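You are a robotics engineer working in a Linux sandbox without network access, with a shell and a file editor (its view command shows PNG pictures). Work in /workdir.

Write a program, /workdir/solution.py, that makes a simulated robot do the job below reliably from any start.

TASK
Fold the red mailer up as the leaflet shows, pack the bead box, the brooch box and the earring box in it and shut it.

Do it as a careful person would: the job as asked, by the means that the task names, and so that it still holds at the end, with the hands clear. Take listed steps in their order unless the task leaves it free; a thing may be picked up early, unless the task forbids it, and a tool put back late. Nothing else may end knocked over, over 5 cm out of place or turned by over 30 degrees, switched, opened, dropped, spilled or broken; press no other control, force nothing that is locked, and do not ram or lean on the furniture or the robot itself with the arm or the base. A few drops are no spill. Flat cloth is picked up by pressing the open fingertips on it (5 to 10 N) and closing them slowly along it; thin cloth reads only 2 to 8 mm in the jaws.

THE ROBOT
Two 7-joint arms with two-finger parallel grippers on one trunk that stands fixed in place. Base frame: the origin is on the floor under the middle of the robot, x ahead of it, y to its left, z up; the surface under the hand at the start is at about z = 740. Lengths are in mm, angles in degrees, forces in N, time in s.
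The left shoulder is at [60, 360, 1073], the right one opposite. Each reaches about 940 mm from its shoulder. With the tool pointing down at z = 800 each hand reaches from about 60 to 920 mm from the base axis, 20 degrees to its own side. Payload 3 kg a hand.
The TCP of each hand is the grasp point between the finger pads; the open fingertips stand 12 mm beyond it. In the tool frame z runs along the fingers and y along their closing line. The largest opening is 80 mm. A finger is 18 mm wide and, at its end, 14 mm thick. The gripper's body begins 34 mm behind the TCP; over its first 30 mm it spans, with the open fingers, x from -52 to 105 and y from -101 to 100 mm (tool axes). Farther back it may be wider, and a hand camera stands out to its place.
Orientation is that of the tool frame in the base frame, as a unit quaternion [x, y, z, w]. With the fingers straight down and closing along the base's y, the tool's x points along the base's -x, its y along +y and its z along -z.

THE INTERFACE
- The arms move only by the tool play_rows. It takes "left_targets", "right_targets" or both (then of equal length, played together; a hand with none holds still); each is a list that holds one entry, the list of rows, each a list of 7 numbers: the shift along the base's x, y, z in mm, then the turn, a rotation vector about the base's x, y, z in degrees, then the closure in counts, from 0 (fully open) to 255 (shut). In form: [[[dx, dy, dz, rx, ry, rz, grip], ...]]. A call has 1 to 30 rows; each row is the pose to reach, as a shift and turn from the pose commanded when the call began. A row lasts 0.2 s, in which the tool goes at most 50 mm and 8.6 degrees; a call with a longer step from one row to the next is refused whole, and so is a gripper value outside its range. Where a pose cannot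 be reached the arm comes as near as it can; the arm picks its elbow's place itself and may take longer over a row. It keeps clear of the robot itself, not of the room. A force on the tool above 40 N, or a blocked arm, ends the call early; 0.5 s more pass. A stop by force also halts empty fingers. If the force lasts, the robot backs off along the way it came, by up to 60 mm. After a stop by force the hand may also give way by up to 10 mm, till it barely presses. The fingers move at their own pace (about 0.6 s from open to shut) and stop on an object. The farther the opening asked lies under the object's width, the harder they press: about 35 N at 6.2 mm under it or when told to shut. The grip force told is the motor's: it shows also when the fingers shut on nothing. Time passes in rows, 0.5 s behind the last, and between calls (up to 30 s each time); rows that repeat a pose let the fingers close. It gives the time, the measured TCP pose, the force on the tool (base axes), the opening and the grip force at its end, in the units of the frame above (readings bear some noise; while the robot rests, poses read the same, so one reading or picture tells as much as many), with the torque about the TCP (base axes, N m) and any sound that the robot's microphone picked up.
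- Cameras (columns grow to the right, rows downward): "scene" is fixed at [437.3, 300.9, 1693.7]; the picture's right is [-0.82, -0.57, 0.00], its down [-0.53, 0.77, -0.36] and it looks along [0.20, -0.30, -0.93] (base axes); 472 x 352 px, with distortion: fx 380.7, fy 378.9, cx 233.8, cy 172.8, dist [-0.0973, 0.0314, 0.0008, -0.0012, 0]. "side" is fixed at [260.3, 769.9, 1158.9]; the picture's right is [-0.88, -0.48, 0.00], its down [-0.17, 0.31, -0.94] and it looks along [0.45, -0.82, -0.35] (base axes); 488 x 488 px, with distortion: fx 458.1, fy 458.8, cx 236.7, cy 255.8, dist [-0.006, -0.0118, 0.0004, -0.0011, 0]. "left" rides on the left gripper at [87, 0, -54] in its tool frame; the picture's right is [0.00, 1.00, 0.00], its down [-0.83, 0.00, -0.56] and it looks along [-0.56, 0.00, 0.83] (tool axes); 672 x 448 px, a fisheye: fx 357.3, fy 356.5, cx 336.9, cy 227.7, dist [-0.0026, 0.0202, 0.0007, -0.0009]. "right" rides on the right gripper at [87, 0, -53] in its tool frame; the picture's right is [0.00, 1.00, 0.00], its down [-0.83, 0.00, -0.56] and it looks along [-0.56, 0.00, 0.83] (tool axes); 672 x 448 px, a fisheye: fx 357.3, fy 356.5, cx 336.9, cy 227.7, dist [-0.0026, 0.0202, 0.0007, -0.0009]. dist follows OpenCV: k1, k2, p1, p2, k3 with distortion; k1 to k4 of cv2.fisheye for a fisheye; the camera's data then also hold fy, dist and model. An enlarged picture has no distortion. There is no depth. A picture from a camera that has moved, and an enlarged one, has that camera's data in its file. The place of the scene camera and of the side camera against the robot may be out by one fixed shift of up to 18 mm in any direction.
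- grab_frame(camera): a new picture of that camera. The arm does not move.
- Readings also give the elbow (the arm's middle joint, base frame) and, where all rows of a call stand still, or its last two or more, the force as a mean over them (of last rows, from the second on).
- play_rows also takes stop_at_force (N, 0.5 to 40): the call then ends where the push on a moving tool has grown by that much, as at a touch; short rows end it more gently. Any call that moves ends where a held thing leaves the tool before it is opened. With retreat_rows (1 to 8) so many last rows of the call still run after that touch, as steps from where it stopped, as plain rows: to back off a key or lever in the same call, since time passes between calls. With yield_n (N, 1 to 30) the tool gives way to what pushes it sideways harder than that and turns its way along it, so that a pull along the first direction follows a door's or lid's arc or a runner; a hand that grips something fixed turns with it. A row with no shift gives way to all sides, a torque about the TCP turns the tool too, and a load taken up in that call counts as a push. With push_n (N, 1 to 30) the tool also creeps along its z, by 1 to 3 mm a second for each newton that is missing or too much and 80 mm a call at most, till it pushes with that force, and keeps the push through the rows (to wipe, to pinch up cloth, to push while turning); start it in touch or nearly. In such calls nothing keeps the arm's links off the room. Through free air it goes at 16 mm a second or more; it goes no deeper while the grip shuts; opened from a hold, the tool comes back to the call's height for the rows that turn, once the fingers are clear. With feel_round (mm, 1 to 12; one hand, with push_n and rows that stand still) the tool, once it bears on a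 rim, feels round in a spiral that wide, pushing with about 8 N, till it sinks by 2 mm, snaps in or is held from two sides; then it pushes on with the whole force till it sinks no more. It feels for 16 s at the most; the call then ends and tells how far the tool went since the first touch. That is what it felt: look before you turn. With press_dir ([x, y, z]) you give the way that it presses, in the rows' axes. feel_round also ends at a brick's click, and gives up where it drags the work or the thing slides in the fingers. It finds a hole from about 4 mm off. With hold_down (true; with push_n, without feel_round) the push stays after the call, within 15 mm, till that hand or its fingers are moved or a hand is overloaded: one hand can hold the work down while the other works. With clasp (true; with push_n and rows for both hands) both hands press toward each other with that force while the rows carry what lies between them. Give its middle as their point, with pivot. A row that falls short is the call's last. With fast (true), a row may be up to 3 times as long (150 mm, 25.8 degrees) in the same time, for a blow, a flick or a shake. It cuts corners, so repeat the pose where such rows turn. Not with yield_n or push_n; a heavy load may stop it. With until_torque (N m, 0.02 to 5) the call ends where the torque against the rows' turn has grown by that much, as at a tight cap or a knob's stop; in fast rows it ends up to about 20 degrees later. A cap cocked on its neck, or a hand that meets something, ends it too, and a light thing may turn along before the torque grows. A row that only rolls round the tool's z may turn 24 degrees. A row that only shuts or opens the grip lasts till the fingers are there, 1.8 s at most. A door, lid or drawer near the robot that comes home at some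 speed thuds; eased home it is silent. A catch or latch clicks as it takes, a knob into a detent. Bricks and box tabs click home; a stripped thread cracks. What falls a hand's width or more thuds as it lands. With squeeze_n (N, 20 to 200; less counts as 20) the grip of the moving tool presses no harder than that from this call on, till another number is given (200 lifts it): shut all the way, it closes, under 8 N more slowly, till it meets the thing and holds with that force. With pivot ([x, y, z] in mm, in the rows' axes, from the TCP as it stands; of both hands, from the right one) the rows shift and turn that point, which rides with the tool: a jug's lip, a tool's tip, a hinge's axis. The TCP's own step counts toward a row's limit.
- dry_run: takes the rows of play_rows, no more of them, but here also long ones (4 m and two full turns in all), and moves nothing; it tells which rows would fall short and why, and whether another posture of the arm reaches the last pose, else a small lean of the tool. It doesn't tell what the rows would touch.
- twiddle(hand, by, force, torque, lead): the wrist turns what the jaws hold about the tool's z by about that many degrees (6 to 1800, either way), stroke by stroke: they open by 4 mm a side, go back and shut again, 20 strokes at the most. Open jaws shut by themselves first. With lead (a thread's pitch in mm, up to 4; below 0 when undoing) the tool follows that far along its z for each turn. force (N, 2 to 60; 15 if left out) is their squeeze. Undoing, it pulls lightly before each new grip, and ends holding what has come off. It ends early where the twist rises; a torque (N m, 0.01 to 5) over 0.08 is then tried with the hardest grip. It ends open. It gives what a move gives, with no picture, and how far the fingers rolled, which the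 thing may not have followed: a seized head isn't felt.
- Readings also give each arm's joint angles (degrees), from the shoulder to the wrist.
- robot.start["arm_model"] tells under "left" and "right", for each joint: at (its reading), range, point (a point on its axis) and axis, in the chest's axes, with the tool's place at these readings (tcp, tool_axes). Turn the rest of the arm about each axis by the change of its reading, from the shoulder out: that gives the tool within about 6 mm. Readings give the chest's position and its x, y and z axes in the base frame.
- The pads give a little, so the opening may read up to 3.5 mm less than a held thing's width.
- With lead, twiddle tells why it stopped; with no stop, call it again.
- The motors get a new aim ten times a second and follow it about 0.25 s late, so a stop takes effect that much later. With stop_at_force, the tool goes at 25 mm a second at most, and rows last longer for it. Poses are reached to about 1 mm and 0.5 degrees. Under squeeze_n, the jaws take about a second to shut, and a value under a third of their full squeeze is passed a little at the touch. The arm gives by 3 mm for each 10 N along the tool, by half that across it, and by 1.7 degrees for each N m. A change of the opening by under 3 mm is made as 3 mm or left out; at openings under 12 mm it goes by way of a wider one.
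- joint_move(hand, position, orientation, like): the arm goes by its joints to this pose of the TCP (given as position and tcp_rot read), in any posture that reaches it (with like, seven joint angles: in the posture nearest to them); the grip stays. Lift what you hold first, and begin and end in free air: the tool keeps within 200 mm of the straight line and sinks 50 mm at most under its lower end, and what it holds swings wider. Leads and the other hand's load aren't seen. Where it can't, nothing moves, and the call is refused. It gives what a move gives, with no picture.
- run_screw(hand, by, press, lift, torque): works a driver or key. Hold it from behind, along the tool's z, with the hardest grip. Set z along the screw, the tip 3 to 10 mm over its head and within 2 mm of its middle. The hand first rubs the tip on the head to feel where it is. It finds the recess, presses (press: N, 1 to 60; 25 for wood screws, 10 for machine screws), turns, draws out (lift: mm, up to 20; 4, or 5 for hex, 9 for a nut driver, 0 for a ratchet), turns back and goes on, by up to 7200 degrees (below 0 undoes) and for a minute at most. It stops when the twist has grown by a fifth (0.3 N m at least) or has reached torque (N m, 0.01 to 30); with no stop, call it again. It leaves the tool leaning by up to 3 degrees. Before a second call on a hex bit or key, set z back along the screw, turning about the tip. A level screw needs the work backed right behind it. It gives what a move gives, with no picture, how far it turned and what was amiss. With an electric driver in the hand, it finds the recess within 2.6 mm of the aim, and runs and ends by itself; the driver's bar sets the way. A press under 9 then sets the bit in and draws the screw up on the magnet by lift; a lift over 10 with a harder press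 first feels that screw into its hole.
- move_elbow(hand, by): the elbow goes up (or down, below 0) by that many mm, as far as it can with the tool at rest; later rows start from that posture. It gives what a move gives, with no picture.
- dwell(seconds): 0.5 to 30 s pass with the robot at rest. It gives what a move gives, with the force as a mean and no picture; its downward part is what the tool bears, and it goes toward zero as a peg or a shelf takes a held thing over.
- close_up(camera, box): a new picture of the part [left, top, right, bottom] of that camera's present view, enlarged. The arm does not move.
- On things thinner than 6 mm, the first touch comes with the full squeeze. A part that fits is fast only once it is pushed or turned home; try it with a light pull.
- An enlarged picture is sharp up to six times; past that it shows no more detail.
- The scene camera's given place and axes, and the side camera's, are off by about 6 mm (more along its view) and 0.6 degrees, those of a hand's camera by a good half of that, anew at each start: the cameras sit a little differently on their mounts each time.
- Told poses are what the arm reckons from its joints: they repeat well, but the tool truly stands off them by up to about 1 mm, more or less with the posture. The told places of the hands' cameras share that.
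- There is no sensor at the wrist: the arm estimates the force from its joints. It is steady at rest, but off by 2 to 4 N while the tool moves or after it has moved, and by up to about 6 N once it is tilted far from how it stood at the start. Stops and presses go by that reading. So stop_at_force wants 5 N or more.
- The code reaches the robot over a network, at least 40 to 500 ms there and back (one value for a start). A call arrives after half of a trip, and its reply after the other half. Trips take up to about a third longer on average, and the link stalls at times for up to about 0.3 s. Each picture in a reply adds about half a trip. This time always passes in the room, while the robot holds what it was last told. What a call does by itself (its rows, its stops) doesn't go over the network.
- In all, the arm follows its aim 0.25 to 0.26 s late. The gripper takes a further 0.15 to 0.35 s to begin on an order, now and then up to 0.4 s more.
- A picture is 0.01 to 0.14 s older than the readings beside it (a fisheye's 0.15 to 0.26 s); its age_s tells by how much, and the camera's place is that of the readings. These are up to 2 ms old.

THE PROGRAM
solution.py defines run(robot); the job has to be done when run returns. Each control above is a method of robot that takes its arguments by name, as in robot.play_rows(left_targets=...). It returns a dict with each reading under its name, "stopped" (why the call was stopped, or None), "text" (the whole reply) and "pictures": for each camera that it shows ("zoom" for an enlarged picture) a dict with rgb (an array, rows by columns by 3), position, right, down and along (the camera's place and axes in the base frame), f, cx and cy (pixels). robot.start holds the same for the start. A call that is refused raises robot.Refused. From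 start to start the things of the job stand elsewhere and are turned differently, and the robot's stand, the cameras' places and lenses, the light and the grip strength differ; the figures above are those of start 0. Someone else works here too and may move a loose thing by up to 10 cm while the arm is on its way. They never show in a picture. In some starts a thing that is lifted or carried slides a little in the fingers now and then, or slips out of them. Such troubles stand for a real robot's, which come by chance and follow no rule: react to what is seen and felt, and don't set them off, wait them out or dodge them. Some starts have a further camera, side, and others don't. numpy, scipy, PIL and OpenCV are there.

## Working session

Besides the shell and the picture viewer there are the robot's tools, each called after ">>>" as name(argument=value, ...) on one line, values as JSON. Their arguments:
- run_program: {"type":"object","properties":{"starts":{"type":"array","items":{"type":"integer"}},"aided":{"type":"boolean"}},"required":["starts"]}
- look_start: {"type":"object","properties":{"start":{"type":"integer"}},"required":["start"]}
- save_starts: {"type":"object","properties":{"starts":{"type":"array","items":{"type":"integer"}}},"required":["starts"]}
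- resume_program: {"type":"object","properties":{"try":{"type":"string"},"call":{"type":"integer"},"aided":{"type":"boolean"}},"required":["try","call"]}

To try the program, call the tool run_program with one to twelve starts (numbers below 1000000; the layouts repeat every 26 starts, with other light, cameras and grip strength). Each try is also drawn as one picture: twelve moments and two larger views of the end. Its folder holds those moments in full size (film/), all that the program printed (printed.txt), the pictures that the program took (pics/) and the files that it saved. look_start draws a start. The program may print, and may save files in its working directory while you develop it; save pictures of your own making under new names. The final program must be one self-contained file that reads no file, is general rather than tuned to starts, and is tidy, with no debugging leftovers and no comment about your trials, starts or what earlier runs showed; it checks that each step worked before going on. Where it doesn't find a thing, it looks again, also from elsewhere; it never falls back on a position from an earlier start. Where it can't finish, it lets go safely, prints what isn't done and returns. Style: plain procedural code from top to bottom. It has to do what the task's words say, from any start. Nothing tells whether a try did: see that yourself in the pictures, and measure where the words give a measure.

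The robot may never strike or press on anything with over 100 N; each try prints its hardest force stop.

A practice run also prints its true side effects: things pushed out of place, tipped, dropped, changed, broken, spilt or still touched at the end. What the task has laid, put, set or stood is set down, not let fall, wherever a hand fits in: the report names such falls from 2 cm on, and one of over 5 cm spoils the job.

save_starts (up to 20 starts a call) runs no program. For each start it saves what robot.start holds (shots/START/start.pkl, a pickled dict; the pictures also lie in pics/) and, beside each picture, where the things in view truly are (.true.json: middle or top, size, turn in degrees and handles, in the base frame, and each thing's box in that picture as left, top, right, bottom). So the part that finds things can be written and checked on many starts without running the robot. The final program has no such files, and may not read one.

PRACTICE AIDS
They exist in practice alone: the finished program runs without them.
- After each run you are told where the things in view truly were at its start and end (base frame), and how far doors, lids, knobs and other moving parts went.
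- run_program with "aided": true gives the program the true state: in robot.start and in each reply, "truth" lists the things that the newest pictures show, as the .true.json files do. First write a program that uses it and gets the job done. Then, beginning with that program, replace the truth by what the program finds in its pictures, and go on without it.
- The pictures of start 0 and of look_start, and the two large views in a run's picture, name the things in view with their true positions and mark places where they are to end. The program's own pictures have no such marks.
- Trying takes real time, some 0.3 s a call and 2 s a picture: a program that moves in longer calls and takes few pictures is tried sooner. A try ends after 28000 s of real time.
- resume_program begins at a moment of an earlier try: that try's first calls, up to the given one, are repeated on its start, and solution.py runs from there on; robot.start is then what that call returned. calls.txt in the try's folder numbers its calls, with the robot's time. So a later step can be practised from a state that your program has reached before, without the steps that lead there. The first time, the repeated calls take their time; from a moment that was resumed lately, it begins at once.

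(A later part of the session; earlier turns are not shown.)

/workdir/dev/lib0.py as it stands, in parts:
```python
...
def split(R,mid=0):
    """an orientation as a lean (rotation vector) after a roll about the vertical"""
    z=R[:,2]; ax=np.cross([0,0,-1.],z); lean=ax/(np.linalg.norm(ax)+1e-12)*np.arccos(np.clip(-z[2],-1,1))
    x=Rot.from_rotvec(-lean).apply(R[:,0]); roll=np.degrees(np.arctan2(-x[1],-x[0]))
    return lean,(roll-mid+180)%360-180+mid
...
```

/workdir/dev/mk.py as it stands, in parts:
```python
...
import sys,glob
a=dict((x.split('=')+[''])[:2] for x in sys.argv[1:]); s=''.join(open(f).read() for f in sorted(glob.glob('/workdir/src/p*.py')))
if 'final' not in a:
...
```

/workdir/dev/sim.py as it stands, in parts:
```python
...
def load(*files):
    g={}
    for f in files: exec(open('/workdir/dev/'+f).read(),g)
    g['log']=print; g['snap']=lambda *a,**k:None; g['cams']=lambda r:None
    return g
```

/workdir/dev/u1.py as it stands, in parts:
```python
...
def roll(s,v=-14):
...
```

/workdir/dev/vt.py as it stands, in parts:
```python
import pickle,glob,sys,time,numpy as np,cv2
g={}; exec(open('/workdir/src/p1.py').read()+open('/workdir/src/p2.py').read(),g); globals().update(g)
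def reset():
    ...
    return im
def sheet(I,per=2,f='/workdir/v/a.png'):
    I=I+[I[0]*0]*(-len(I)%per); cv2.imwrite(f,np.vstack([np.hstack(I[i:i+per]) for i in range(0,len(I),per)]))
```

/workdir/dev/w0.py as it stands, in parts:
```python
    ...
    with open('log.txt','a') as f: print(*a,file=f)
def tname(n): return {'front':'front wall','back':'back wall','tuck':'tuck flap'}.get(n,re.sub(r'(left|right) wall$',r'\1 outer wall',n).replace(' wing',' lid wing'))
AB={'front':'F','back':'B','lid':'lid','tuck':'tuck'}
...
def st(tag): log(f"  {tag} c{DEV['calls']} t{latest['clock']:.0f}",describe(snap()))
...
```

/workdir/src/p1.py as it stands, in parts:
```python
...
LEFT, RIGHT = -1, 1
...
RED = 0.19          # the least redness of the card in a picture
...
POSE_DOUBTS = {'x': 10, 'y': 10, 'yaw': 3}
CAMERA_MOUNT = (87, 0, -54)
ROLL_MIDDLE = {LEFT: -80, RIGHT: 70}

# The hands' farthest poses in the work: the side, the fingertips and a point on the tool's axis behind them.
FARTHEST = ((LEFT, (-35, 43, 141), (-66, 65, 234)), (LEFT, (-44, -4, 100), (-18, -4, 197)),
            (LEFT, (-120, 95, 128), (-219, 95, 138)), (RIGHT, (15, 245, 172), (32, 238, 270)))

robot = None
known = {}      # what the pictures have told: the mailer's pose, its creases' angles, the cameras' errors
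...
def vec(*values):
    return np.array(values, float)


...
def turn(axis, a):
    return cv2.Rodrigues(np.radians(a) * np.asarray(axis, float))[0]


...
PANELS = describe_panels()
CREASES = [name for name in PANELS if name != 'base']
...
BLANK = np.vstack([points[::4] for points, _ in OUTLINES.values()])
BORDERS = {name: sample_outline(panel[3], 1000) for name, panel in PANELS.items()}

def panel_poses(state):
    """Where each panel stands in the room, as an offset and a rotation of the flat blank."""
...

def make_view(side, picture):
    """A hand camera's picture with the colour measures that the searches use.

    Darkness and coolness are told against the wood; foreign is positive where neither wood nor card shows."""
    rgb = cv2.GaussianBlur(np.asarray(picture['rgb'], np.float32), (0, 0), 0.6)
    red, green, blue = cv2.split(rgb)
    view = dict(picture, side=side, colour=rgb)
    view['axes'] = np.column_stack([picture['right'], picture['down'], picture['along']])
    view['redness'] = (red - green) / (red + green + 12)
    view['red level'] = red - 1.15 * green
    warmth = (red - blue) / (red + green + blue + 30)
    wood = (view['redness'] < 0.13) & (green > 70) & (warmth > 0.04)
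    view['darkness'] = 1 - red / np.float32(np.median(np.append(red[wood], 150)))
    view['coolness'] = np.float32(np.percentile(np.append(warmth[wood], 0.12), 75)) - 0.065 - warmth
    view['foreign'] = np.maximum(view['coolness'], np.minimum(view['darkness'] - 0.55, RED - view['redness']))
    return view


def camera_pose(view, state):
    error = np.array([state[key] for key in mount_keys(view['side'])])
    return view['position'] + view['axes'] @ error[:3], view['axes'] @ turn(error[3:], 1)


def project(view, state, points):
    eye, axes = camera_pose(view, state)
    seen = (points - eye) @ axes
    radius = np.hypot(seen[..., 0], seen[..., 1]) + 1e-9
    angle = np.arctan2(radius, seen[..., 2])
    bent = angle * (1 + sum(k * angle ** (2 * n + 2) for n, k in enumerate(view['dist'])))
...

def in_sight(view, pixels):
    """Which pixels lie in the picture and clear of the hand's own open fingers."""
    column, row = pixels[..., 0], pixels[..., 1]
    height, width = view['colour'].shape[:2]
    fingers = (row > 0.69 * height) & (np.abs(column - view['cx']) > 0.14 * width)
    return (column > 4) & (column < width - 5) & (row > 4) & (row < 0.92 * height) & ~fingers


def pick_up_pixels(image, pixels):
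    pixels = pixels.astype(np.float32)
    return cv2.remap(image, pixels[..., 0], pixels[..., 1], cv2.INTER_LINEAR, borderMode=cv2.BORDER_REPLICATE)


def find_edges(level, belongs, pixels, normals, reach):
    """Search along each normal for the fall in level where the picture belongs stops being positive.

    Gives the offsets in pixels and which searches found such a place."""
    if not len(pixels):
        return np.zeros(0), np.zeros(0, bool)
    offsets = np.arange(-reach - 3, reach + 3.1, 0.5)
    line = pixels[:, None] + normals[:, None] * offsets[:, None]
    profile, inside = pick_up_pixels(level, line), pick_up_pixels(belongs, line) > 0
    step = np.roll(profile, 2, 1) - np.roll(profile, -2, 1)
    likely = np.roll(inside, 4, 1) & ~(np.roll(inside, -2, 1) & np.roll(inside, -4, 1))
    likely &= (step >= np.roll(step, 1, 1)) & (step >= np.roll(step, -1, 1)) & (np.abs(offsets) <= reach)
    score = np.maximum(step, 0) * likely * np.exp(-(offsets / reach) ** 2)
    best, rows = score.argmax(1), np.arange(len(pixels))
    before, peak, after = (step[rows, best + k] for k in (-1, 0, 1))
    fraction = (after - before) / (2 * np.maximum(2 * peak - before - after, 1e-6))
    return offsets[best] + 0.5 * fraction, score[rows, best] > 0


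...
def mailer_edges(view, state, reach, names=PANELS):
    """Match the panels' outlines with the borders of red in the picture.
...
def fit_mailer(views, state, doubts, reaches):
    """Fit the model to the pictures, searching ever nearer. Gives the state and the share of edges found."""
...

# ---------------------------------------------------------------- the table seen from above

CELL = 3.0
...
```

View /workdir/runs/029_start9/film.png

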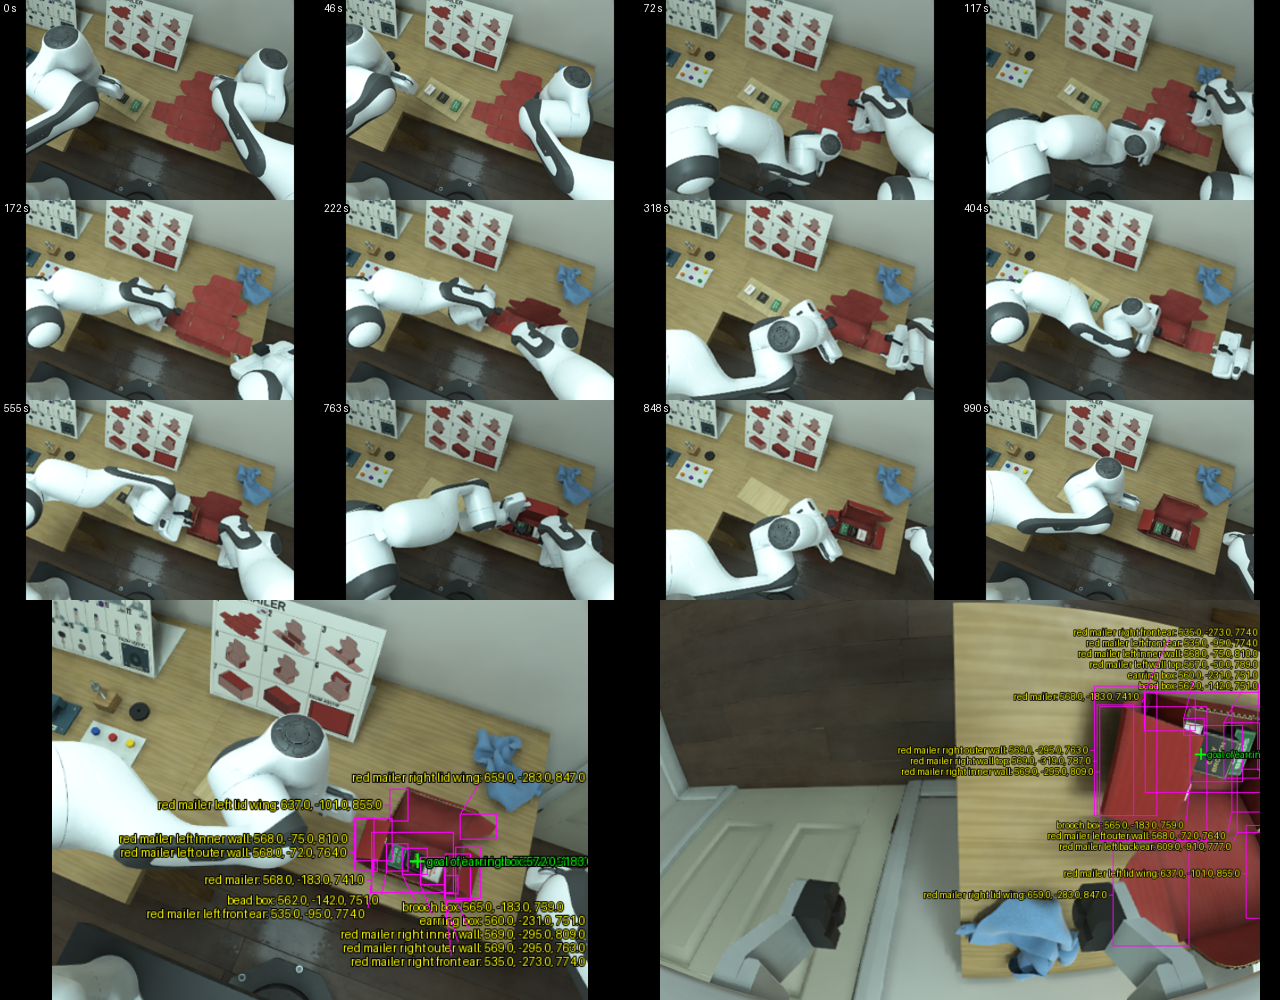

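```bash
cd /workdir; sed -n 1,30p runs/024_start9/log.txt | cut -c1-200; grep -n -A14 "^def roll" runs/024_start9/solution.py | tail -8; grep -n -A8 "^def seat" runs/024_start9/solution.py; grep -n -B2 -A12 "^def run" runs/024_start9/solution.py; ls runs/024_start9/pics | tail -12; ls runs/029_start9/film runs/029_start9/pics | head -50 | tr '\n' ' '; grep -n "latch\|click\|lock" dev/sim.py
```

```text
pinched t275 l:-60,-55,42 F-3,-2,1 w3  M-1,-1,2 y-92 F=85 B=74 Lfe=79 Lbe=76 Rfe=80 Rbe=81
F90 t281 l:-60,-52,42 F-0,-1,-1 w3  M-1,-1,2 y-92 F=90 B=74 Lfe=79 Lbe=76 Rfe=80
heaved t282 l:-66,-51,68 F-2,-2,-2 w3  M1,-2,32 y-92 F=82 B=74 Lfe=79 Lbe=76 Lo=6 Rfe=80
on shelf t285 l:-61,-50,42 F-2,-0,1 w3 r:187,-30,44 F1,1,-1 w0  M-1,0,2 y-92 F=90 B=74 Lfe=79 Lbe=76 Rfe=80 Rbe=81 Ro=22 Rt=8 Ri=6
flap up t288 l:-60,-52,42 F-2,-1,2 w3 r:88,-30,107 F3,2,-1 w0  M-1,-1,2 y-92 F=90 Lfe=79 Lbe=76 Rfe=89 Rbe=88 Ro=87 Rt=7 Ri=6
flap rest t296 r:215,-30,107 F-0,3,2 w0  M-1,-1,2 y-92 F=90 B=74 Lfe=79 Lbe=76 Ro=46
nudged t304 r:46,65,199 F-1,3,-0 w0  M-1,-2,2 y-92 F=90 B=88 Lfe=79 Lbe=76
B up t306 r:46,113,241 F-1,-1,-1 w0  M-1,-2,2 y-92 F=90 B=84 Lfe=79 Lbe=76 Rfe=85
roll t312 r:176,-14,65 F-0,3,0 w0  M-1,-1,2 y-92 F=90 Lfe=79 Lbe=76 Rfe=85 Rbe=81 Ro=45
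roll t313 r:144,-14,79 F1,1,-0 w10  M-1,-1,2 y-92 F=90 Lfe=79 Lbe=76 Rfe=87 Rbe=84 Ro=64
roll t315 r:126,-14,80 F3,-0,0 w30  M-1,-1,2 y-92 F=90 Lfe=79 Lbe=76 Rfe=89 Rbe=87 Ro=79
roll t316 r:114,-13,75 F1,0,1 w50  M-1,-1,2 y-92 F=90 Lfe=79 Lbe=76 Rfe=89 Rbe=89 Ro=89
roll t317 r:96,-14,67 F3,1,2 w55  M-2,-1,2 y-92 F=90 Lfe=79 Lbe=76 Rfe=90 Rbe=90 Ro=90 Rt=23 Ri=13
roll t319 r:77,-14,69 F3,2,2 w52  M-2,-1,2 y-92 F=90 Lfe=79 Lbe=76 Rfe=90 Rbe=90 Ro=90 Rt=44 Ri=11
roll t320 r:70,-14,61 F2,-0,2 w49  M-2,-1,1 y-92 F=90 B=81 Lfe=79 Lbe=76 Rfe=90 Rbe=90 Ro=90 Rt=68 Ri=10
roll t322 r:69,-13,55 F1,1,4 w46  M-1,-1,1 y-92 F=90 B=81 Lfe=79 Lbe=76 Rfe=90 Rbe=90 Ro=90 Rt=77 Ri=23
roll t324 r:69,-14,47 F-1,1,4 w43  M-1,-2,1 y-92 F=90 B=82 Lfe=79 Lbe=76 Rfe=90 Rbe=90 Ro=90 Rt=81 Ri=41
roll t326 r:71,-14,25 F-2,0,3 w40  M-1,-2,1 y-92 F=90 B=83 Lfe=79 Lbe=76 Rfe=90 Rbe=90 Ro=90 Rt=85 Ri=60
w30 t327 r:75,-14,25 F-3,-1,1 w30  M-1,-2,1 y-92 F=90 B=83 Lfe=79 Lbe=76 Rfe=89 Rbe=89 Ro=89 Rt=87 Ri=67
w22 t329 r:79,-14,25 F-4,-0,0 w23  M-1,-2,1 y-92 F=90 B=83 Lfe=79 Lbe=76 Rfe=89 Rbe=89 Ro=89 Rt=88 Ri=76
w16 t330 r:82,-14,26 F-5,-1,2 w18  M0,-2,2 y-92 F=90 B=83 Lfe=79 Lbe=76 Rfe=89 Rbe=89 Ro=89 Rt=81 Ri=87
w16 t332 r:81,-14,26 F-4,-3,7 w18  M0,-2,1 y-92 F=90 B=83 Lfe=79 Lbe=76 Rfe=89 Rbe=89 Ro=89 Rt=81 Ri=88
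w16 t333 r:81,-13,25 F-4,-5,16 w18  M0,-2,1 y-92 F=90 B=83 Lfe=79 Lbe=76 Rfe=89 Rbe=89 Ro=89 Rt=80 Ri=88
w16 t334 r:81,-13,25 F-4,-5,16 w18  M0,-2,1 y-92 F=90 B=83 Lfe=79 Lbe=76 Rfe=89 Rbe=89 Ro=89 Rt=80 Ri=89
  ! 336.3 heard: click stopped in row 2 (right hand): the held thing left the tool; the commanded pose is now the measured one
w12 t336 r:85,-13,22 F-3,-0,-1 w10  M-0,-1,2 y-92 F=90 B=88 Lfe=79 Lbe=76 Rfe=89 Rbe=89 Ro=90 Rt=84 Ri=96
w6 t338 r:85,-13,21 F-7,0,7 w9  M0,-2,1 y-92 F=90 B=88 Lfe=79 Lbe=76 Rfe=89 Rbe=89 Ro=90 Rt=86 Ri=95
rolled t341 l:-59,-52,42 F-1,-1,-2 w3 r:85,-14,130 F-1,1,-2 w36  M0,-2,2 y-92 F=90 Lfe=79 Lbe=76 Rfe=89 Ro=90 Rt=85 Ri=94
free t346 l:-60,-51,122 F-2,-2,-2 w36 r:260,-20,200 F-2,1,0 w36  M0,-2,1 y-92 F=90 B=88 Lfe=79 Lbe=76 Rfe=89 Rt=85
end t350 l:-260,-18,201 F0,-1,-2 w36 r:260,-19,200 F-2,2,-0 w36  M0,-0,1 y-92 Lfe=79 Lbe=76 Rfe=89 Ro=90 Rt=85 Ri=94
278-    transit(h,*push(200,70,0,45)[:2],0,high=150)
279-    for q in(push(165,75,0,45),push(130,92,10,45),push(105,100,30,45),push(86,102,50,45),push(66,96,55,45),pad(94,50,52,45),pad(90.5,46,50,35),pad(90.5,46,46,18),pad(90.5,46,44,0),pad(90.5,25,40,0)):
280-        via(h,[q],step=10,rstep=5); st('roll',hands=[h]); shot('roll',views=V2)
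281-    for w,hh in((30,25),(22,25),(16,25),(16,22),(16,19),(16,17),(12,17),(6,17)): via(h,[pad(90.2,hh,w,0)]*2); snap('side'); st(f'w{w}',hands=[h])
282-def unclamp(s,v=-14):
283-    h=SIDE[s]; go(h,*std([s*85,v,25]),36); go(h,*std([s*85,v,130])); st('rolled')
284-def unpinch(s):
285-    h=SIDE[s]; go(h,w=36); go(h,*grip_front(s,90,s*60,120,24)); st('free')
284-def unpinch(s):
285-    h=SIDE[s]; go(h,w=36); go(h,*grip_front(s,90,s*60,120,24)); st('free')
286:def run(robot):
287-    init(robot); cams(robot); set_mailer((590,-171),-92); look(); dwell(1)
288-    raise_flap(1); roll(1); snap('side'); unclamp(1); park(1); unpinch(-1); park(-1); look(); st('end')
195_zoom.json
195_zoom.png
197_zoom.json
197_zoom.png
199_zoom.json
199_zoom.png
201_zoom.json
201_zoom.png
202_zoom.json
202_zoom.png
210_zoom.json
210_zoom.png
runs/029_start9/film: 00_0s.png 01_46s.png 02_72s.png 03_117s.png 04_172s.png 05_222s.png 06_318s.png 07_404s.png 08_555s.png 09_763s.png 10_848s.png 11_990s.png  runs/029_start9/pics: 000_left.json 000_left.png 000_right.json 000_right.png 000_scene.json 000_scene.png 000_side.json 000_side.png 002_left.json 002_left.png 004_right.json 004_right.png 014_left.json 014_left.png 016_left.json 016_left.png 020_right.json 020_right.png 023_right.json 023_right.png 025_right.json 025_right.png 026_scene.json 026_scene.png 027_zoom.json 027_zoom.png 035_left.json 035_left.png 036_zoom.json 036_zoom.png 055_zoom.json 055_zoom.png 057_left.json 057_left.png 058_zoom.json 66:        s.hq=A([m.joint(p[0]).qposadr[0] for p in PAN[1:]]); s.names=[p[0] for p in PAN[1:]]; s.top=np.zeros(len(s.hq)); s.rest=s.top*0; s.locked={}; s.hj=A([m.joint(p[0]).id for p in PAN[1:]]); s.My=A([p[5] for p in PAN[1:]])*k/170
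92:                if side not in s.locked and a[0]>84 and a.sum()>265: s.locked[side]=ii; s.notes.append('click '+side)
93:                if side in s.locked:
106:        m,d=s.m,s.d; r={'clock':round(d.time,1),'stopped':stopped,'pictures':{}}
114:        r['text']='\n'.join(s.notes+([stopped] if stopped else [])) or 'clock'; s.notes=[]
147:    def state(s): return copy.deepcopy((s.d.qpos,s.m.qpos_spring,s.m.jnt_stiffness,s.top,s.rest,s.locked,s.cmd,s.w,s.wt,s.q))
149:        s.d.qpos[:],s.m.qpos_spring[:],s.m.jnt_stiffness[:],s.top,s.rest,s.locked,s.cmd,s.w,s.wt,s.q=copy.deepcopy(x); s.d.qvel[:]=0; s.run(0.1); s.start=s.reply()
```

```bash
cd /workdir; python - <<'EOF'
import json,glob
o=[]
for s in range(26):
    T={}
    for f in glob.glob(f'shots/{s}/**/*.true.json',recursive=True):
        d=json.load(open(f)); d=d['things'] if isinstance(d,dict) and 'things' in d else d
        for t in d: T[t['name']]=t
    m=T['red mailer']; o.append((m['yaw'],s,m['centre'][:2]))
print(' '.join(f"{s}:{int(c[0])},{int(c[1])},{int(y)}" for y,s,c in sorted(o)))
EOF
grep -il "drag\|slide" dev/e*.py dev/s*.py dev/t*.py dev/l*.py; for d in runs/00[1-9]* runs/01[0-5]*; do echo "$d: $(head -3 $d/log.txt 2>/dev/null| cut -c1-110 | tr '\n' '|')"; done; sed -n 1,60p dev/bik.py; sed -n 1,60p dev/sim.py | cut -c1-260
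```

```text
1:610,-168,-139 25:627,-218,-134 2:618,-208,-133 5:635,-174,-131 24:682,-206,-129 18:509,-101,-127 22:600,-195,-125 13:679,-242,-121 19:600,-183,-120 8:631,-169,-119 17:633,-197,-109 4:599,-128,-107 21:652,-262,-107 14:622,-246,-104 16:541,-120,-103 23:585,-268,-100 7:633,-189,-87 9:593,-130,-87 6:558,-170,-83 20:578,-208,-83 12:620,-257,-82 15:539,-205,-79 0:597,-166,-78 11:614,-186,-75 3:574,-182,-70 10:616,-138,-35
dev/s1.py
dev/sim.py
runs/003_start2: 
runs/004_start9: 
runs/005_start9: 
runs/006_start9: 
runs/007_start9: 
runs/008_start9: 
runs/009_start9: 
runs/010_start9:   ! off left 6.7|hold       t15 l:[-49.8, 21.0, 5.6] F[-4.2, -3.3, 11.5] w0 r:[30.1, -135.5, 0.6] F[-1.5, 0.5, -1.0] w0 | M[0, |push-128.0 t16 r:[30.5, -128.3, 0.4] F[-0.9, -2.3, 1.1] w0 | M[0, 1, 1] y-87 t0 |
runs/011_start9:   ! 14.0 left hand out of reach, approached as far as the arm can: row 3 (row 3: the arm is stretched; short b|  ! off left 40.0|  ! 14.9 left hand out of reach, approached as far as the arm can: row 1 (row 1: the arm is stretched; short b|
runs/012_start9: hold       t12 l:[-377.9, -90.2, 329.7] F[0.1, -0.8, -0.9] w80 r:[-1.2, 23.7, 8.7] F[3.1, -8.2, 21.7] w80 | M[|clock: 11.9|left_position: [483.1, 242.7, 1081.7]|
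runs/013_start9: hold       t13 l:[-174.1, 0.1, 6.1] F[-2.3, -7.0, 17.0] w64 r:[168.6, -42.0, 198.4] F[-2.1, 1.0, -1.0] w0 | M[|push-130.0 t18 r:[-59.5, -130.3, 0.4] F[0.2, -1.4, 1.9] w0 | M[0, 1, 2] y-87 t0 |push-129.0 t19 r:[-60.0, -129.6, 0.7] F[-1.0, -0.5, -0.4] w0 | M[0, 1, 2] y-87 t0 |
runs/014_start9: hold       t116 l:[-174.4, -0.6, 6.4] F[-2.8, -7.3, 20.2] w64 r:[167.6, -64.3, 190.3] F[-1.1, 0.9, 0.8] w0 | M|top105     t122 r:[-49.1, -59.3, 46.8] F[-0.1, -2.6, 1.9] w0 | M[1, -2, 1] y-87 t0 F=101|rest       t126 r:[-48.8, -111.3, 30.5] F[-1.7, 1.5, 1.0] w0 | M[1, -2, 2] y-87 t0 F=56|
runs/015_start2: hold       t4 r:[-0.2, 0.6, 3.5] F[3.2, -2.6, 8.6] w80 | M[0, 0, 1] y-133 t0 |dragged    t7 r:[16.1, -42.3, 3.4] F[-0.5, 1.1, 7.3] w80 | M[4, -17, 1] y-126 t0 |{'c': array([ 603., -199.,  740.]), 'R': array([[-0.59399343,  0.80446989,  0.        ],|
from kin import *
def brod(a,t):
    K=A([[0,-a[2],a[1]],[a[2],0,-a[0]],[-a[1],a[0],0]]); return np.eye(3)+np.sin(t)[:,None,None]*K+(1-np.cos(t))[:,None,None]*(K@K)
def bfk(h,q):
    m=AM[h]; n=len(q); R=np.tile(np.eye(3),(n,1,1)); t=np.tile(CH,(n,1)); pts=[];ax=[]
    for i in range(7):
        a=unit(m['axis'][i]); p=A(m['point'][i]); pts.append(R@p+t); ax.append(R@a)
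        Ri=brod(a,np.radians(q[:,i]-m['at'][i])); t=t+np.einsum('nij,nj->ni',R,p-Ri@p); R=R@Ri
    return R@A(m['tcp'])+t,R@A(m['tool_axes']).T,np.stack(pts,1),np.stack(ax,1)
def bik(h,p,R,q,it=5):
    m=AM[h]; lim=A(m['range']); mid=lim.mean(1); half=(lim[:,1]-lim[:,0])/2; q=q.copy()
    for k in range(it+1):
        p1,R1,pts,ax=bfk(h,q)
        e=np.c_[(p-p1)/300,Rot.from_matrix(R@R1.transpose(0,2,1)).as_rotvec()]
        if k==it: break
        J=np.concatenate([np.cross(ax,p1[:,None]-pts)/300,ax],2).transpose(0,2,1)
        n=np.linalg.norm(e,axis=1,keepdims=True); e=e*np.minimum(1,0.3/(n+1e-9))
        Ji=J.transpose(0,2,1)@np.linalg.inv(J@J.transpose(0,2,1)+1e-3*np.eye(6))
        s=(q-mid)/half; g=-0.15*s**7-0.01*s*A([1,0,1,0,1,0,0])
        dq=(Ji@e[...,None]+(np.eye(7)-Ji@J)@g[...,None]*(k<it-2))[...,0]
        q=np.clip(q+np.degrees(dq),lim[:,0]+2,np.minimum(lim[:,1]-2,999)); q[:,3]=np.maximum(q[:,3],29)
    return q,np.linalg.norm(e[:,:3],axis=1)*300,np.degrees(np.linalg.norm(e[:,3:],axis=1)),pts
def slack(h,p,R):
    z=R[...,2]; d=p-207*z-A([60,360 if h=='left' else -360,1073]); al=(d*z).sum(-1); pe=np.sqrt((d*d).sum(-1)-al**2)
    return 719-np.hypot(al,pe-88)
"""rough stand-in for the robot and the mailer, for trying paths"""
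import numpy as np, mujoco, cv2, pickle, copy
from scipy.spatial.transform import Rotation as Rot
from scipy.spatial import ConvexHull
import kin
A=np.array; T=2.7
def mir(P): return [(-u,v) for u,v in P]
def rect(u0,u1,v0,v1): return [(u0,v0),(u1,v0),(u1,v1),(u0,v1)]
PAN=[('base',None,None,None,rect(-87,87,-50.3,50.3),0),
 ('front wall','base',(0,-51.5),(-1,0),rect(-84,84,-114.5,-52.8),170),
 ('back wall','base',(0,51.5),(1,0),rect(-84,84,52.8,113.3),170),
 ('lid','back wall',(0,114.6),(1,0),rect(-77,77,115.9,213),154),
 ('tuck flap','lid',(0,214),(1,0),[(-73.5,215.3),(73.5,215.3),(73.5,252),(69,264),(57,271),(-57,271),(-69,264),(-73.5,252)],147)]
ear=[(86.3,54.8),(128,54.8),(132.5,59),(132.5,97.7),(106.5,111.2),(86.3,112.7)]
wing=[(78.3,118),(92,122),(106,130),(118,143),(127,160),(131,175),(132,190),(78.3,210)]
for s,n in((1,'right'),(-1,'left')):
    f=(lambda P:P) if s>0 else mir; ax=(0,-s)
    PAN+=[(n+' front ear','front wall',(85*s,-83),ax,f([(u,-v) for u,v in ear]),58),(n+' back ear','back wall',(85*s,83),ax,f(ear),58),
      (n+' outer wall','base',(88.3*s,0),ax,f(rect(89.6,150.5,-53,53)),106),(n+' wall top',n+' outer wall',(151.3*s,0),ax,f(rect(152,157.5,-49,49)),100),
      (n+' inner wall',n+' wall top',(158.2*s,0),ax,f([(159,-49),(219.3,-46),(219.3,46),(159,49)]),98),(n+' lid wing','lid',(77*s,164),ax,f(wing),92)]
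def box(x0,x1,y0,y1,z0,z1): return [(x,y,z) for x in(x0,x1) for y in(y0,y1) for z in(z0,z1)]
def cyl(r,z0,z1): return [(r*np.cos(a),r*np.sin(a),z) for a in np.arange(12)*np.pi/6 for z in(z0,z1)]
HAND={'body':box(-22,22,-101,101,-34,-40)+box(-31,31,-100,100,-45,-100),'blk':box(-52,-28,-19,19,-43,-85),
 'cam':[(87+a*0.83+b*0.56,y,-54+a*0.56-b*0.83) for a in(-14,14) for b in(0,26) for y in(-15,15)],
 'rod':box(30,36,-4,4,-100,-108)+box(88,94,-4,4,-66,-74),'wrist':cyl(50,-100,-290)}
FING=[(x,y,z) for x,z in((-9,9.5),(9,9.5),(-6.5,12),(6.5,12)) for y in(0,14)]+box(-9,9,0,1,-6,-5)+box(-10.5,10.5,8,25,-25,-40)
from scipy.spatial import cKDTree
CLOUD=[];CN=[]
for n,P in HAND.items():
    P=A(P,float); hl=ConvexHull(P); rg=np.random.default_rng(0)
    for t in hl.simplices:
        ar=np.linalg.norm(np.cross(P[t[1]]-P[t[0]],P[t[2]]-P[t[0]]))/2
        Q=np.vstack([P[t[:1]],rg.dirichlet([1,1,1],int(ar/150)+1)@P[t]]); CLOUD+=list(Q); CN+=[n]*len(Q)
CLOUD=A(CLOUD)
def vs(P): return ' '.join(f'{c/1000:.5f}' for p in P for c in p)
class Refused(Exception): pass
class Robot:
    Refused=Refused
    def __init__(s,c=(575,-190),yaw=-95,mu=1.0,k=0.22,setf=0.55,peak=0.55,ik=False,boxes=()):
        s.k=k; s.setf=setf; s.peak=peak; s.ik=ik; s.shots=[]; s.worst={}
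        assets=''; s.mesh={}
        def mesh(n,P,extra=''):
            nonlocal assets; assets+=f'<mesh name="{n}" vertex="{vs(P)}"/>'; s.mesh[n]=A(P,float); return f'<geom name="{n}" type="mesh" mesh="{n}" {extra}/>'
        def body(p):
            n,par,piv,ax,P,L=p; area=ConvexHull(P).volume
            x=f'<body name="{n}"'+(f' pos="{c[0]/1000} {c[1]/1000} {(740+T/2)/1000}" euler="0 0 {yaw}"><freejoint/>' if par is None else
              f'><joint name="{n}" pos="{piv[0]/1000} {piv[1]/1000} 0" axis="{ax[0]} {ax[1]} 0" stiffness="{k*5.73*L/170}" damping="{0.006*L/170}" frictionloss="{0.008*L/170}" armature="2e-5" range="-60 178"/>')
            x+=mesh(n,[(u,v,z) for u,v in P for z in(-T/2,T/2)],f'mass="{area*0.5e-6}"')
            return x+''.join(body(q) for q in PAN if q[1]==n)+'</body>'
        w=body(PAN[0])
        for h in('left','right'):
            ct=f'contype="2" conaffinity="1" friction="{mu}"'
            w+=f'<body name="{h}0" gravcomp="1"><inertial pos="0 0 0" mass="0.5" diaginertia=".003 .003 .003"/>'+''.join(f'<joint name="{h}{i}" type="slide" axis="{a}" stiffness="6700" damping="130"/>' for i,a in enumerate(('1 0 0','0 1 0','0 0 1')))
            w+=f'<joint name="{h}b" type="ball" stiffness="34" damping="0.7"/><body name="{h}" gravcomp="1"><inertial pos="0 0 0" mass="0.5" diaginertia=".003 .003 .003"/><joint name="{h}z" type="slide" axis="0 0 1" stiffness="6700" damping="130"/>'
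            w+=''.join(mesh(h+' '+n,P,ct) for n,P in HAND.items())
            for sg in(1,-1): w+=f'<body name="{h}f{sg}" gravcomp="1"><joint name="{h}f{sg}" type="slide" axis="0 {sg} 0" damping="60" armature="0.2"/>'+mesh(f'{h} finger{sg}',[(x,y*sg,z) for x,y,z in FING],ct+' mass="0.05"')+''.join(f'<geom name="{h} pad{sg}{x
            w+='</body></body>'
        for i,(p,a,sz) in enumerate(boxes):
            w+=f'<body name="box{i}" pos="{p[0]/1000} {p[1]/1000} 0.748" euler="0 0 {a}"><freejoint/>'+mesh(f'box{i}',box(-sz[0]/2,sz[0]/2,-sz[1]/2,sz[1]/2,-8,8),'mass="0.025"')+'</body>'
        act=''.join(f'<position joint="{h}f1" kp="22000" forcerange="-70 70"/>' for h in('left','right'))
```

```bash
cd /workdir; cat > dev/vu.py <<'EOF'
import pickle,glob,sys,time,numpy as np,cv2
g={}; exec(''.join(open(f).read() for f in sorted(glob.glob('/workdir/src/p*.py'))),g); globals().update(g)
def ld(f):
    d=pickle.load(open(f,'rb')); v=make_view(d['side'],d['pic']); v['true']={**d['known'],**d['truth']}; v['known']=d['known']; v['creases']=d.get('creases',()); v['f_']=f; v['aim']=d['aim']; v['T']=d['T']; return v
def draw(v,state,reach=3,z=1,crop=True):
    im=cv2.resize(np.ascontiguousarray(v['rgb'][...,::-1]),None,fx=z,fy=z,interpolation=cv2.INTER_CUBIC); panel,flat,px,n,found=mailer_edges(v,state,reach); P=panel_poses(state)
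    for a,f,ok in zip(panel,flat,found):
        q=(project(v,state,P[a][0]+P[a][1]@f)+0.5)*z-0.5; cv2.circle(im,tuple(np.round(q).astype(int)),1,(0,255,0) if ok else (255,0,0),-1)
    if crop: im=im[int(30*z):int(400*z),int(100*z):int(570*z)].copy()
    cv2.putText(im,v['f_'].split('/')[-1][:5],(4,14),0,0.5,(0,255,255)); return im
def sheet(I,per=2,f='/workdir/v/a.png'):
    I=I+[I[0]*0]*(-len(I)%per); cv2.imwrite(f,np.vstack([np.hstack(I[i:i+per]) for i in range(0,len(I),per)]))
EOF
cd dev; python - <<'EOF'
from vu import *
V_=[ld(f'/workdir/runs/029_start9/v{c:04d}_look.pkl') for c in (29,47,58,78,86,101,112,130,140,158,164,181)]
sheet([draw(v,v['true']) for v in V_],3)
V_=[ld(f'/workdir/runs/029_start9/v{c:04d}_look.pkl') for c in (220,261,357,364,384,408)]
sheet([draw(v,v['true']) for v in V_],3,'/workdir/v/b.png')
EOF
```

```text
(no output)
```

View /workdir/v/a.png

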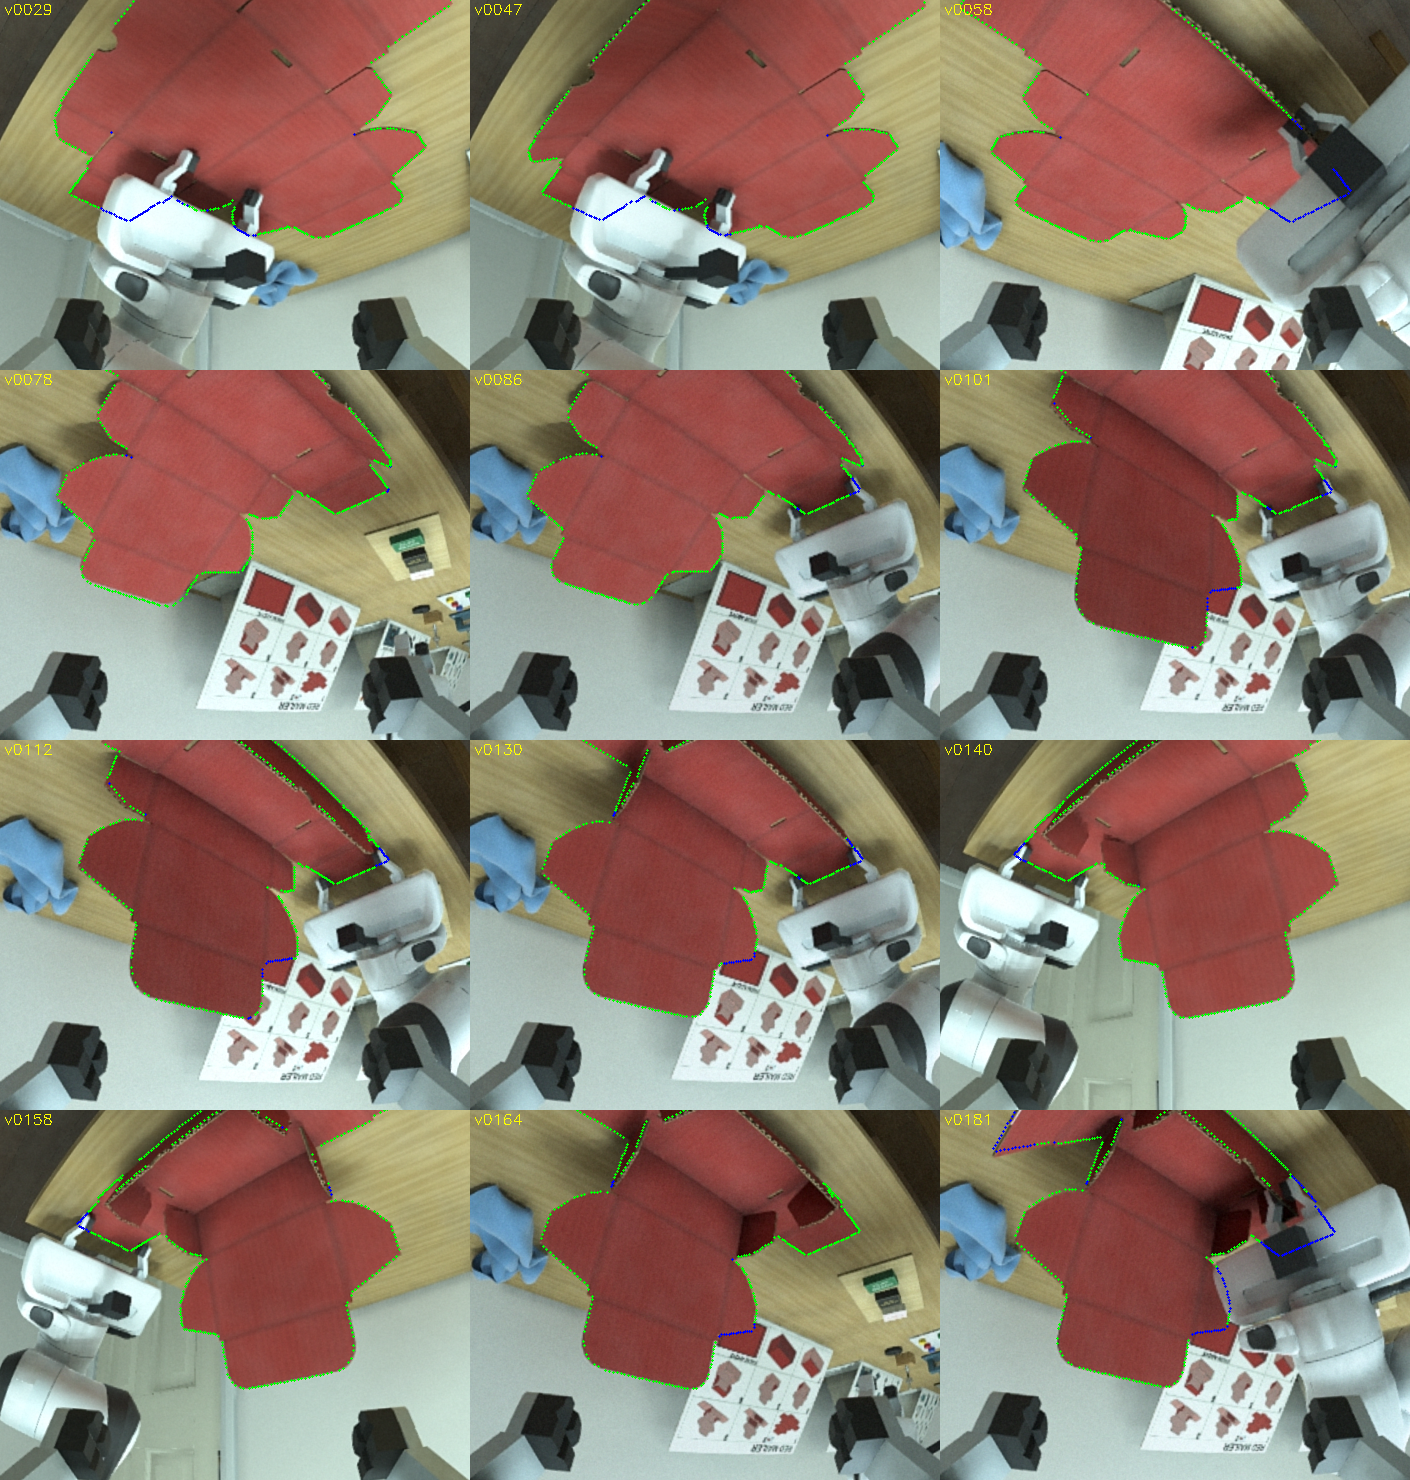

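View /workdir/v/b.png

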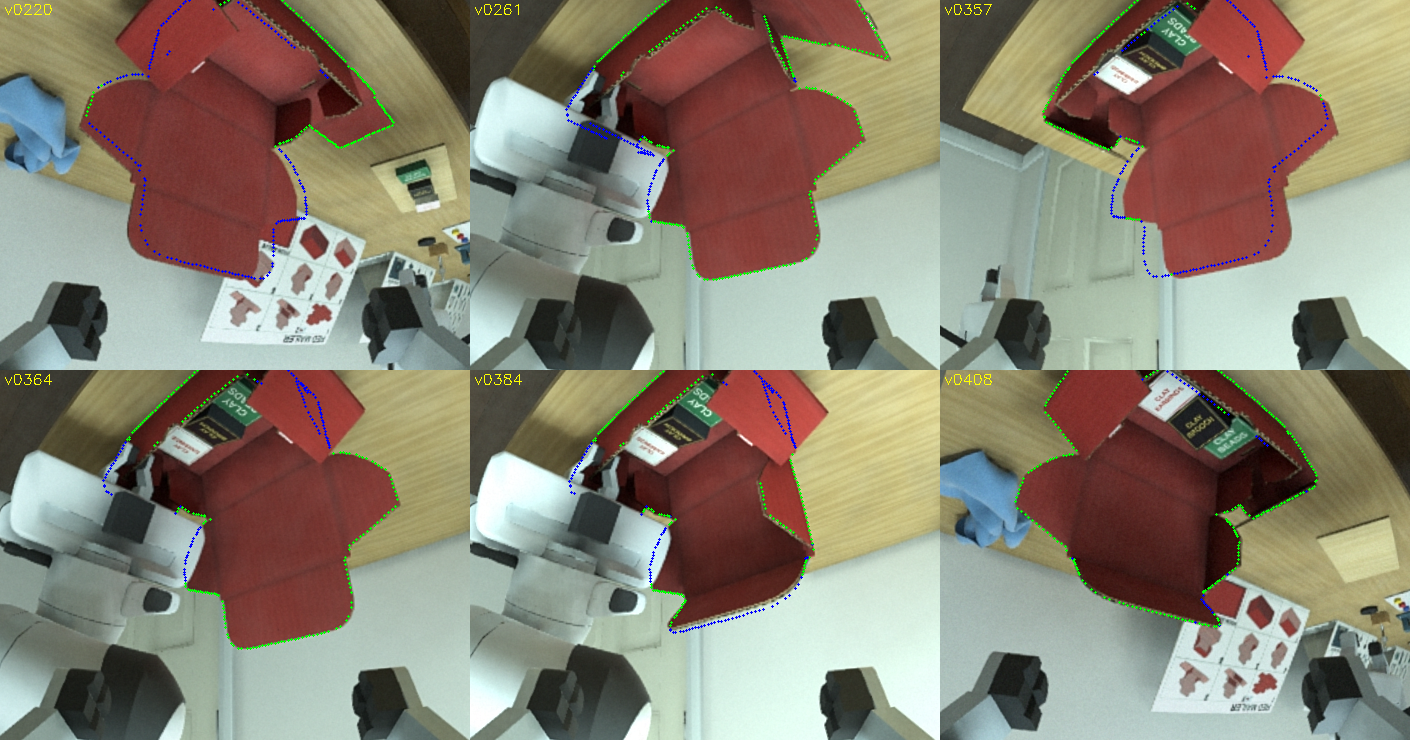

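```bash
cd /workdir; cp -r src src_old; python - <<'EOF'
import re
p1=open('src/p1.py').read()
# --- hidden mask
p1=p1.replace('''def make_view(side, picture):
    """A hand camera's picture with the colour measures that the searches use.
''','''def make_view(side, picture, other_hand):
    """A hand camera's picture with the colour measures that the searches use, and where the hands hide it.
''')
p1=p1.replace('''RED - view['redness']))
    return view
''','''RED - view['redness']))
    height, width = red.shape
    row, column = np.indices(red.shape)
    fingers = (row > 0.69 * height) & (np.abs(column - view['cx']) > 0.14 * width)
    view['clear'] = np.uint8((column > 4) & (column < width - 5) & (row > 4) & (row < 0.92 * height) & ~fingers)
    position, axes, gap = other_hand
    for *place, radius in HAND_BALLS + [(0, way * (gap / 2 + 9), z, 15) for way in (-1, 1) for z in (3, -20)]:
        centre = position + axes @ place
        distance = np.linalg.norm(centre - view['position'])
        if (centre - view['position']) @ view['along'] > 0.3 * distance:
            pixel = np.int32(project(view, known, centre)).tolist()
            cv2.circle(view['clear'], pixel, int(view['f'] * radius / distance), 0, -1)
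    return view
''')
a=p1.index('def in_sight'); b=p1.index('def pick_up_pixels')
p1=p1[:a]+p1[b:]
p1=p1.replace('''def find_edges(''','''def in_sight(view, pixels):
    return pick_up_pixels(view['clear'], pixels.reshape(-1, *pixels.shape[-2:])).reshape(pixels.shape[:-1]) > 0


def find_edges(''')
p1=p1.replace('''ROLL_MIDDLE = {LEFT: -80, RIGHT: 70}
''','''ROLL_MIDDLE = {LEFT: -80, RIGHT: 70}

# Balls that fill a hand and its wrist: x, y and z in the tool's frame, and the radius.
HAND_BALLS = ([(0, y, -68, 42) for y in (-75, -38, 0, 38, 75)] + [(88, 0, -64, 28), (-40, 0, -62, 28)]
              + [(0, 0, z, 58) for z in (-130, -180, -230, -280)])
''')
p1=p1.replace('''# ---------------------------------------------------------------- the table seen from above
''','''def red_covered(views, state):
    """How much more red than other colours the model's silhouette covers, in square centimetres."""
    poses, total = panel_poses(state), 0
    points = [poses[name][0] + ring @ poses[name][1].T for name, ring in RINGS.items()]
    for view in views:
        if 'evidence' not in view:
            view['evidence'] = np.float32(view['clear'] * np.where(view['redness'] > RED, 1, -0.7))
        silhouette = np.zeros_like(view['clear'])
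        pixels = np.int32(8 * project(view, state, np.vstack(points)))
        for ring in np.split(pixels, np.cumsum([len(ring) for ring in points])[:-1]):
            cv2.fillPoly(silhouette, [ring], 1, shift=3)
        total += cv2.mean(view['evidence'], silhouette)[0] * cv2.countNonZero(silhouette)
    return total / 100


def match_silhouette(views, state, creases):
    """Move the model and try these creases over their whole range till it covers the red in the pictures."""
    expected = dict(state)

    def best_of(state, changes):
        def merit(trial):
            return red_covered(views, trial) - sum(0.015 * abs(trial[name] - expected[name]) for name in creases)
        return max([state] + [{**state, **change} for change in changes], key=merit)

    for step in (16, 8, 4):
        for name in creases:
            angles = np.arange(0, 110, 8) if step > 4 else state[name] + vec(-6, -3, 3, 6)
            state = best_of(state, [{name: angle} for angle in angles])
        moves = {'x': step, 'y': step, 'yaw': step / 3, **({'back': step / 4} if state['back'] > 20 else {})}
        for _ in range(12):
            before = state
            state = best_of(state, [{key: state[key] + way * size} for key, size in moves.items() for way in (-1, 1)])
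            if state is before:
                break
    return state


def read_mailer(views, state, creases):
    """The mailer's place and angles by the pictures, and the share of its outline that agrees with them."""
    state = match_silhouette(views, state, creases)
    doubts = {**POSE_DOUBTS, **{name: 3 for name in CREASES if state[name] > 20 or name in creases}}
    if state['back'] > 20:
        doubts['lid'] = doubts.get('lid', 1)
    return fit_mailer(views, state, doubts, (8, 4, 3))


# ---------------------------------------------------------------- the table seen from above
''')
p1=p1.replace('''BORDERS = {''','''RINGS = {name: np.array([(*(a + (b - a) * share), 0) for a, b in zip(vec(*panel[3]), np.roll(panel[3], -1, 0))
                         for share in (0, 0.25, 0.5, 0.75)]) for name, panel in PANELS.items()}
BORDERS = {''')
open('src/p1.py','w').write(p1)
s=open('dev/vu.py').read()
s=s.replace("v=make_view(d['side'],d['pic']);","known.clear(); known.update(d['known']); v=make_view(d['side'],d['pic'],d['aim'][-d['side']]);")
open('dev/vu.py','w').write(s)
EOF
cd dev; cat > vu1.py <<'EOF'
from vu import *
exec(open('w0.py').read().split('DEV={')[0].split('def tname')[1].join(['def tname','']))
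rng=np.random.default_rng(int(sys.argv[1])); I=[]
for f in sorted(glob.glob('/workdir/runs/029_start9/v*_look.pkl'))[:22]:
    v=ld(f); k=dict(v['known']); t=v['true']; tr=pickle.load(open(f,'rb'))['truth']; s=float(sys.argv[2])
    k['x']+=rng.normal()*s; k['y']+=rng.normal()*s; k['yaw']+=rng.normal()*s/4
    cr=v['creases']
    if 'wall' in ''.join(cr) and k[cr[0]]>80: cr=cr+(cr[0]+' top',cr[0].replace('wall','inner wall'))
    t0=time.time(); st,share=read_mailer([v],k,cr); d=(vec(st['x']-t['x'],st['y']-t['y'],0))@turn(H,t['yaw'])
    print(f[-13:-9],f"{time.time()-t0:.1f}s sh{share:.2f} d{d[0]:.1f},{d[1]:.1f},{st['yaw']-t['yaw']:.1f}",' '.join(f"{AB[n]}={st[n]:.0f}/{tr.get(n,np.nan):.0f}" for n in CREASES if n in cr or n in('front','back','lid')))
    I.append(draw(v,st))
sheet(I[10:22],3)
EOF
python vu1.py 0 6
```

```text
0029 0.2s sh0.91 d-0.1,1.0,0.2 F=0/0 B=0/-0 lid=0/0
0047 0.2s sh0.92 d0.0,0.6,0.1 F=39/38 B=-0/-0 lid=0/0
0058 0.2s sh0.92 d-0.3,0.5,0.1 F=70/69 B=-0/0 lid=0/nan
0078 0.4s sh0.93 d0.1,1.3,-0.1 F=50/50 B=38/nan lid=-0/nan
0086 0.3s sh0.92 d-0.3,0.8,0.2 F=50/50 B=39/38 lid=-0/0
0101 0.5s sh0.85 d-0.2,0.8,0.1 F=50/49 B=84/85 lid=4/1
0112 0.4s sh0.87 d-0.1,1.3,-0.2 F=83/84 B=84/84 lid=3/1
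0130 0.7s sh0.85 d-0.1,0.7,0.1 F=73/74 B=73/74 lid=1/1 Rfe=77/nan Rbe=80/nan
0140 0.4s sh0.93 d0.2,1.3,0.2 F=73/74 B=73/74 lid=1/1
0158 0.7s sh0.93 d0.4,1.2,0.2 F=73/73 B=75/75 lid=1/1 Lfe=82/nan Lbe=70/nan
0164 0.5s sh0.88 d-0.7,0.6,-0.4 F=70/nan B=75/nan lid=0/1
0181 0.7s sh0.84 d-1.6,2.1,-0.0 F=89/90 B=75/75 lid=1/0 Ro=47/nan
0220 1.2s sh0.88 d-0.2,1.3,-0.1 F=83/nan B=82/nan lid=2/nan Ro=54/nan Rt=5/47 Ri=98/54
0223 0.6s sh0.86 d0.7,1.8,-0.1 F=83/84 B=82/nan lid=0/1
0236 0.6s sh0.92 d1.0,1.8,0.0 F=83/83 B=82/nan lid=0/1
0240 1.0s sh0.90 d0.3,1.2,-0.1 F=82/nan B=81/nan lid=2/nan
0244 0.6s sh0.92 d0.9,2.0,-0.0 F=83/83 B=82/nan lid=0/1
0261 0.7s sh0.92 d0.1,2.0,0.3 F=89/90 B=78/78 lid=-0/1 Lo=47/nan
0300 1.4s sh0.82 d0.6,2.2,-0.4 F=83/nan B=82/nan lid=1/nan Lo=54/nan Lt=-1/47 Li=92/53
0357 0.8s sh0.74 d-0.1,2.0,-0.4 F=89/nan B=80/nan lid=1/nan
0364 1.3s sh0.73 d-0.1,1.7,0.2 F=89/90 B=79/79 lid=2/1
0384 1.2s sh0.67 d1.1,1.6,0.4 F=89/90 B=80/79 lid=0/1 tuck=51/nan Lw=96/nan
```

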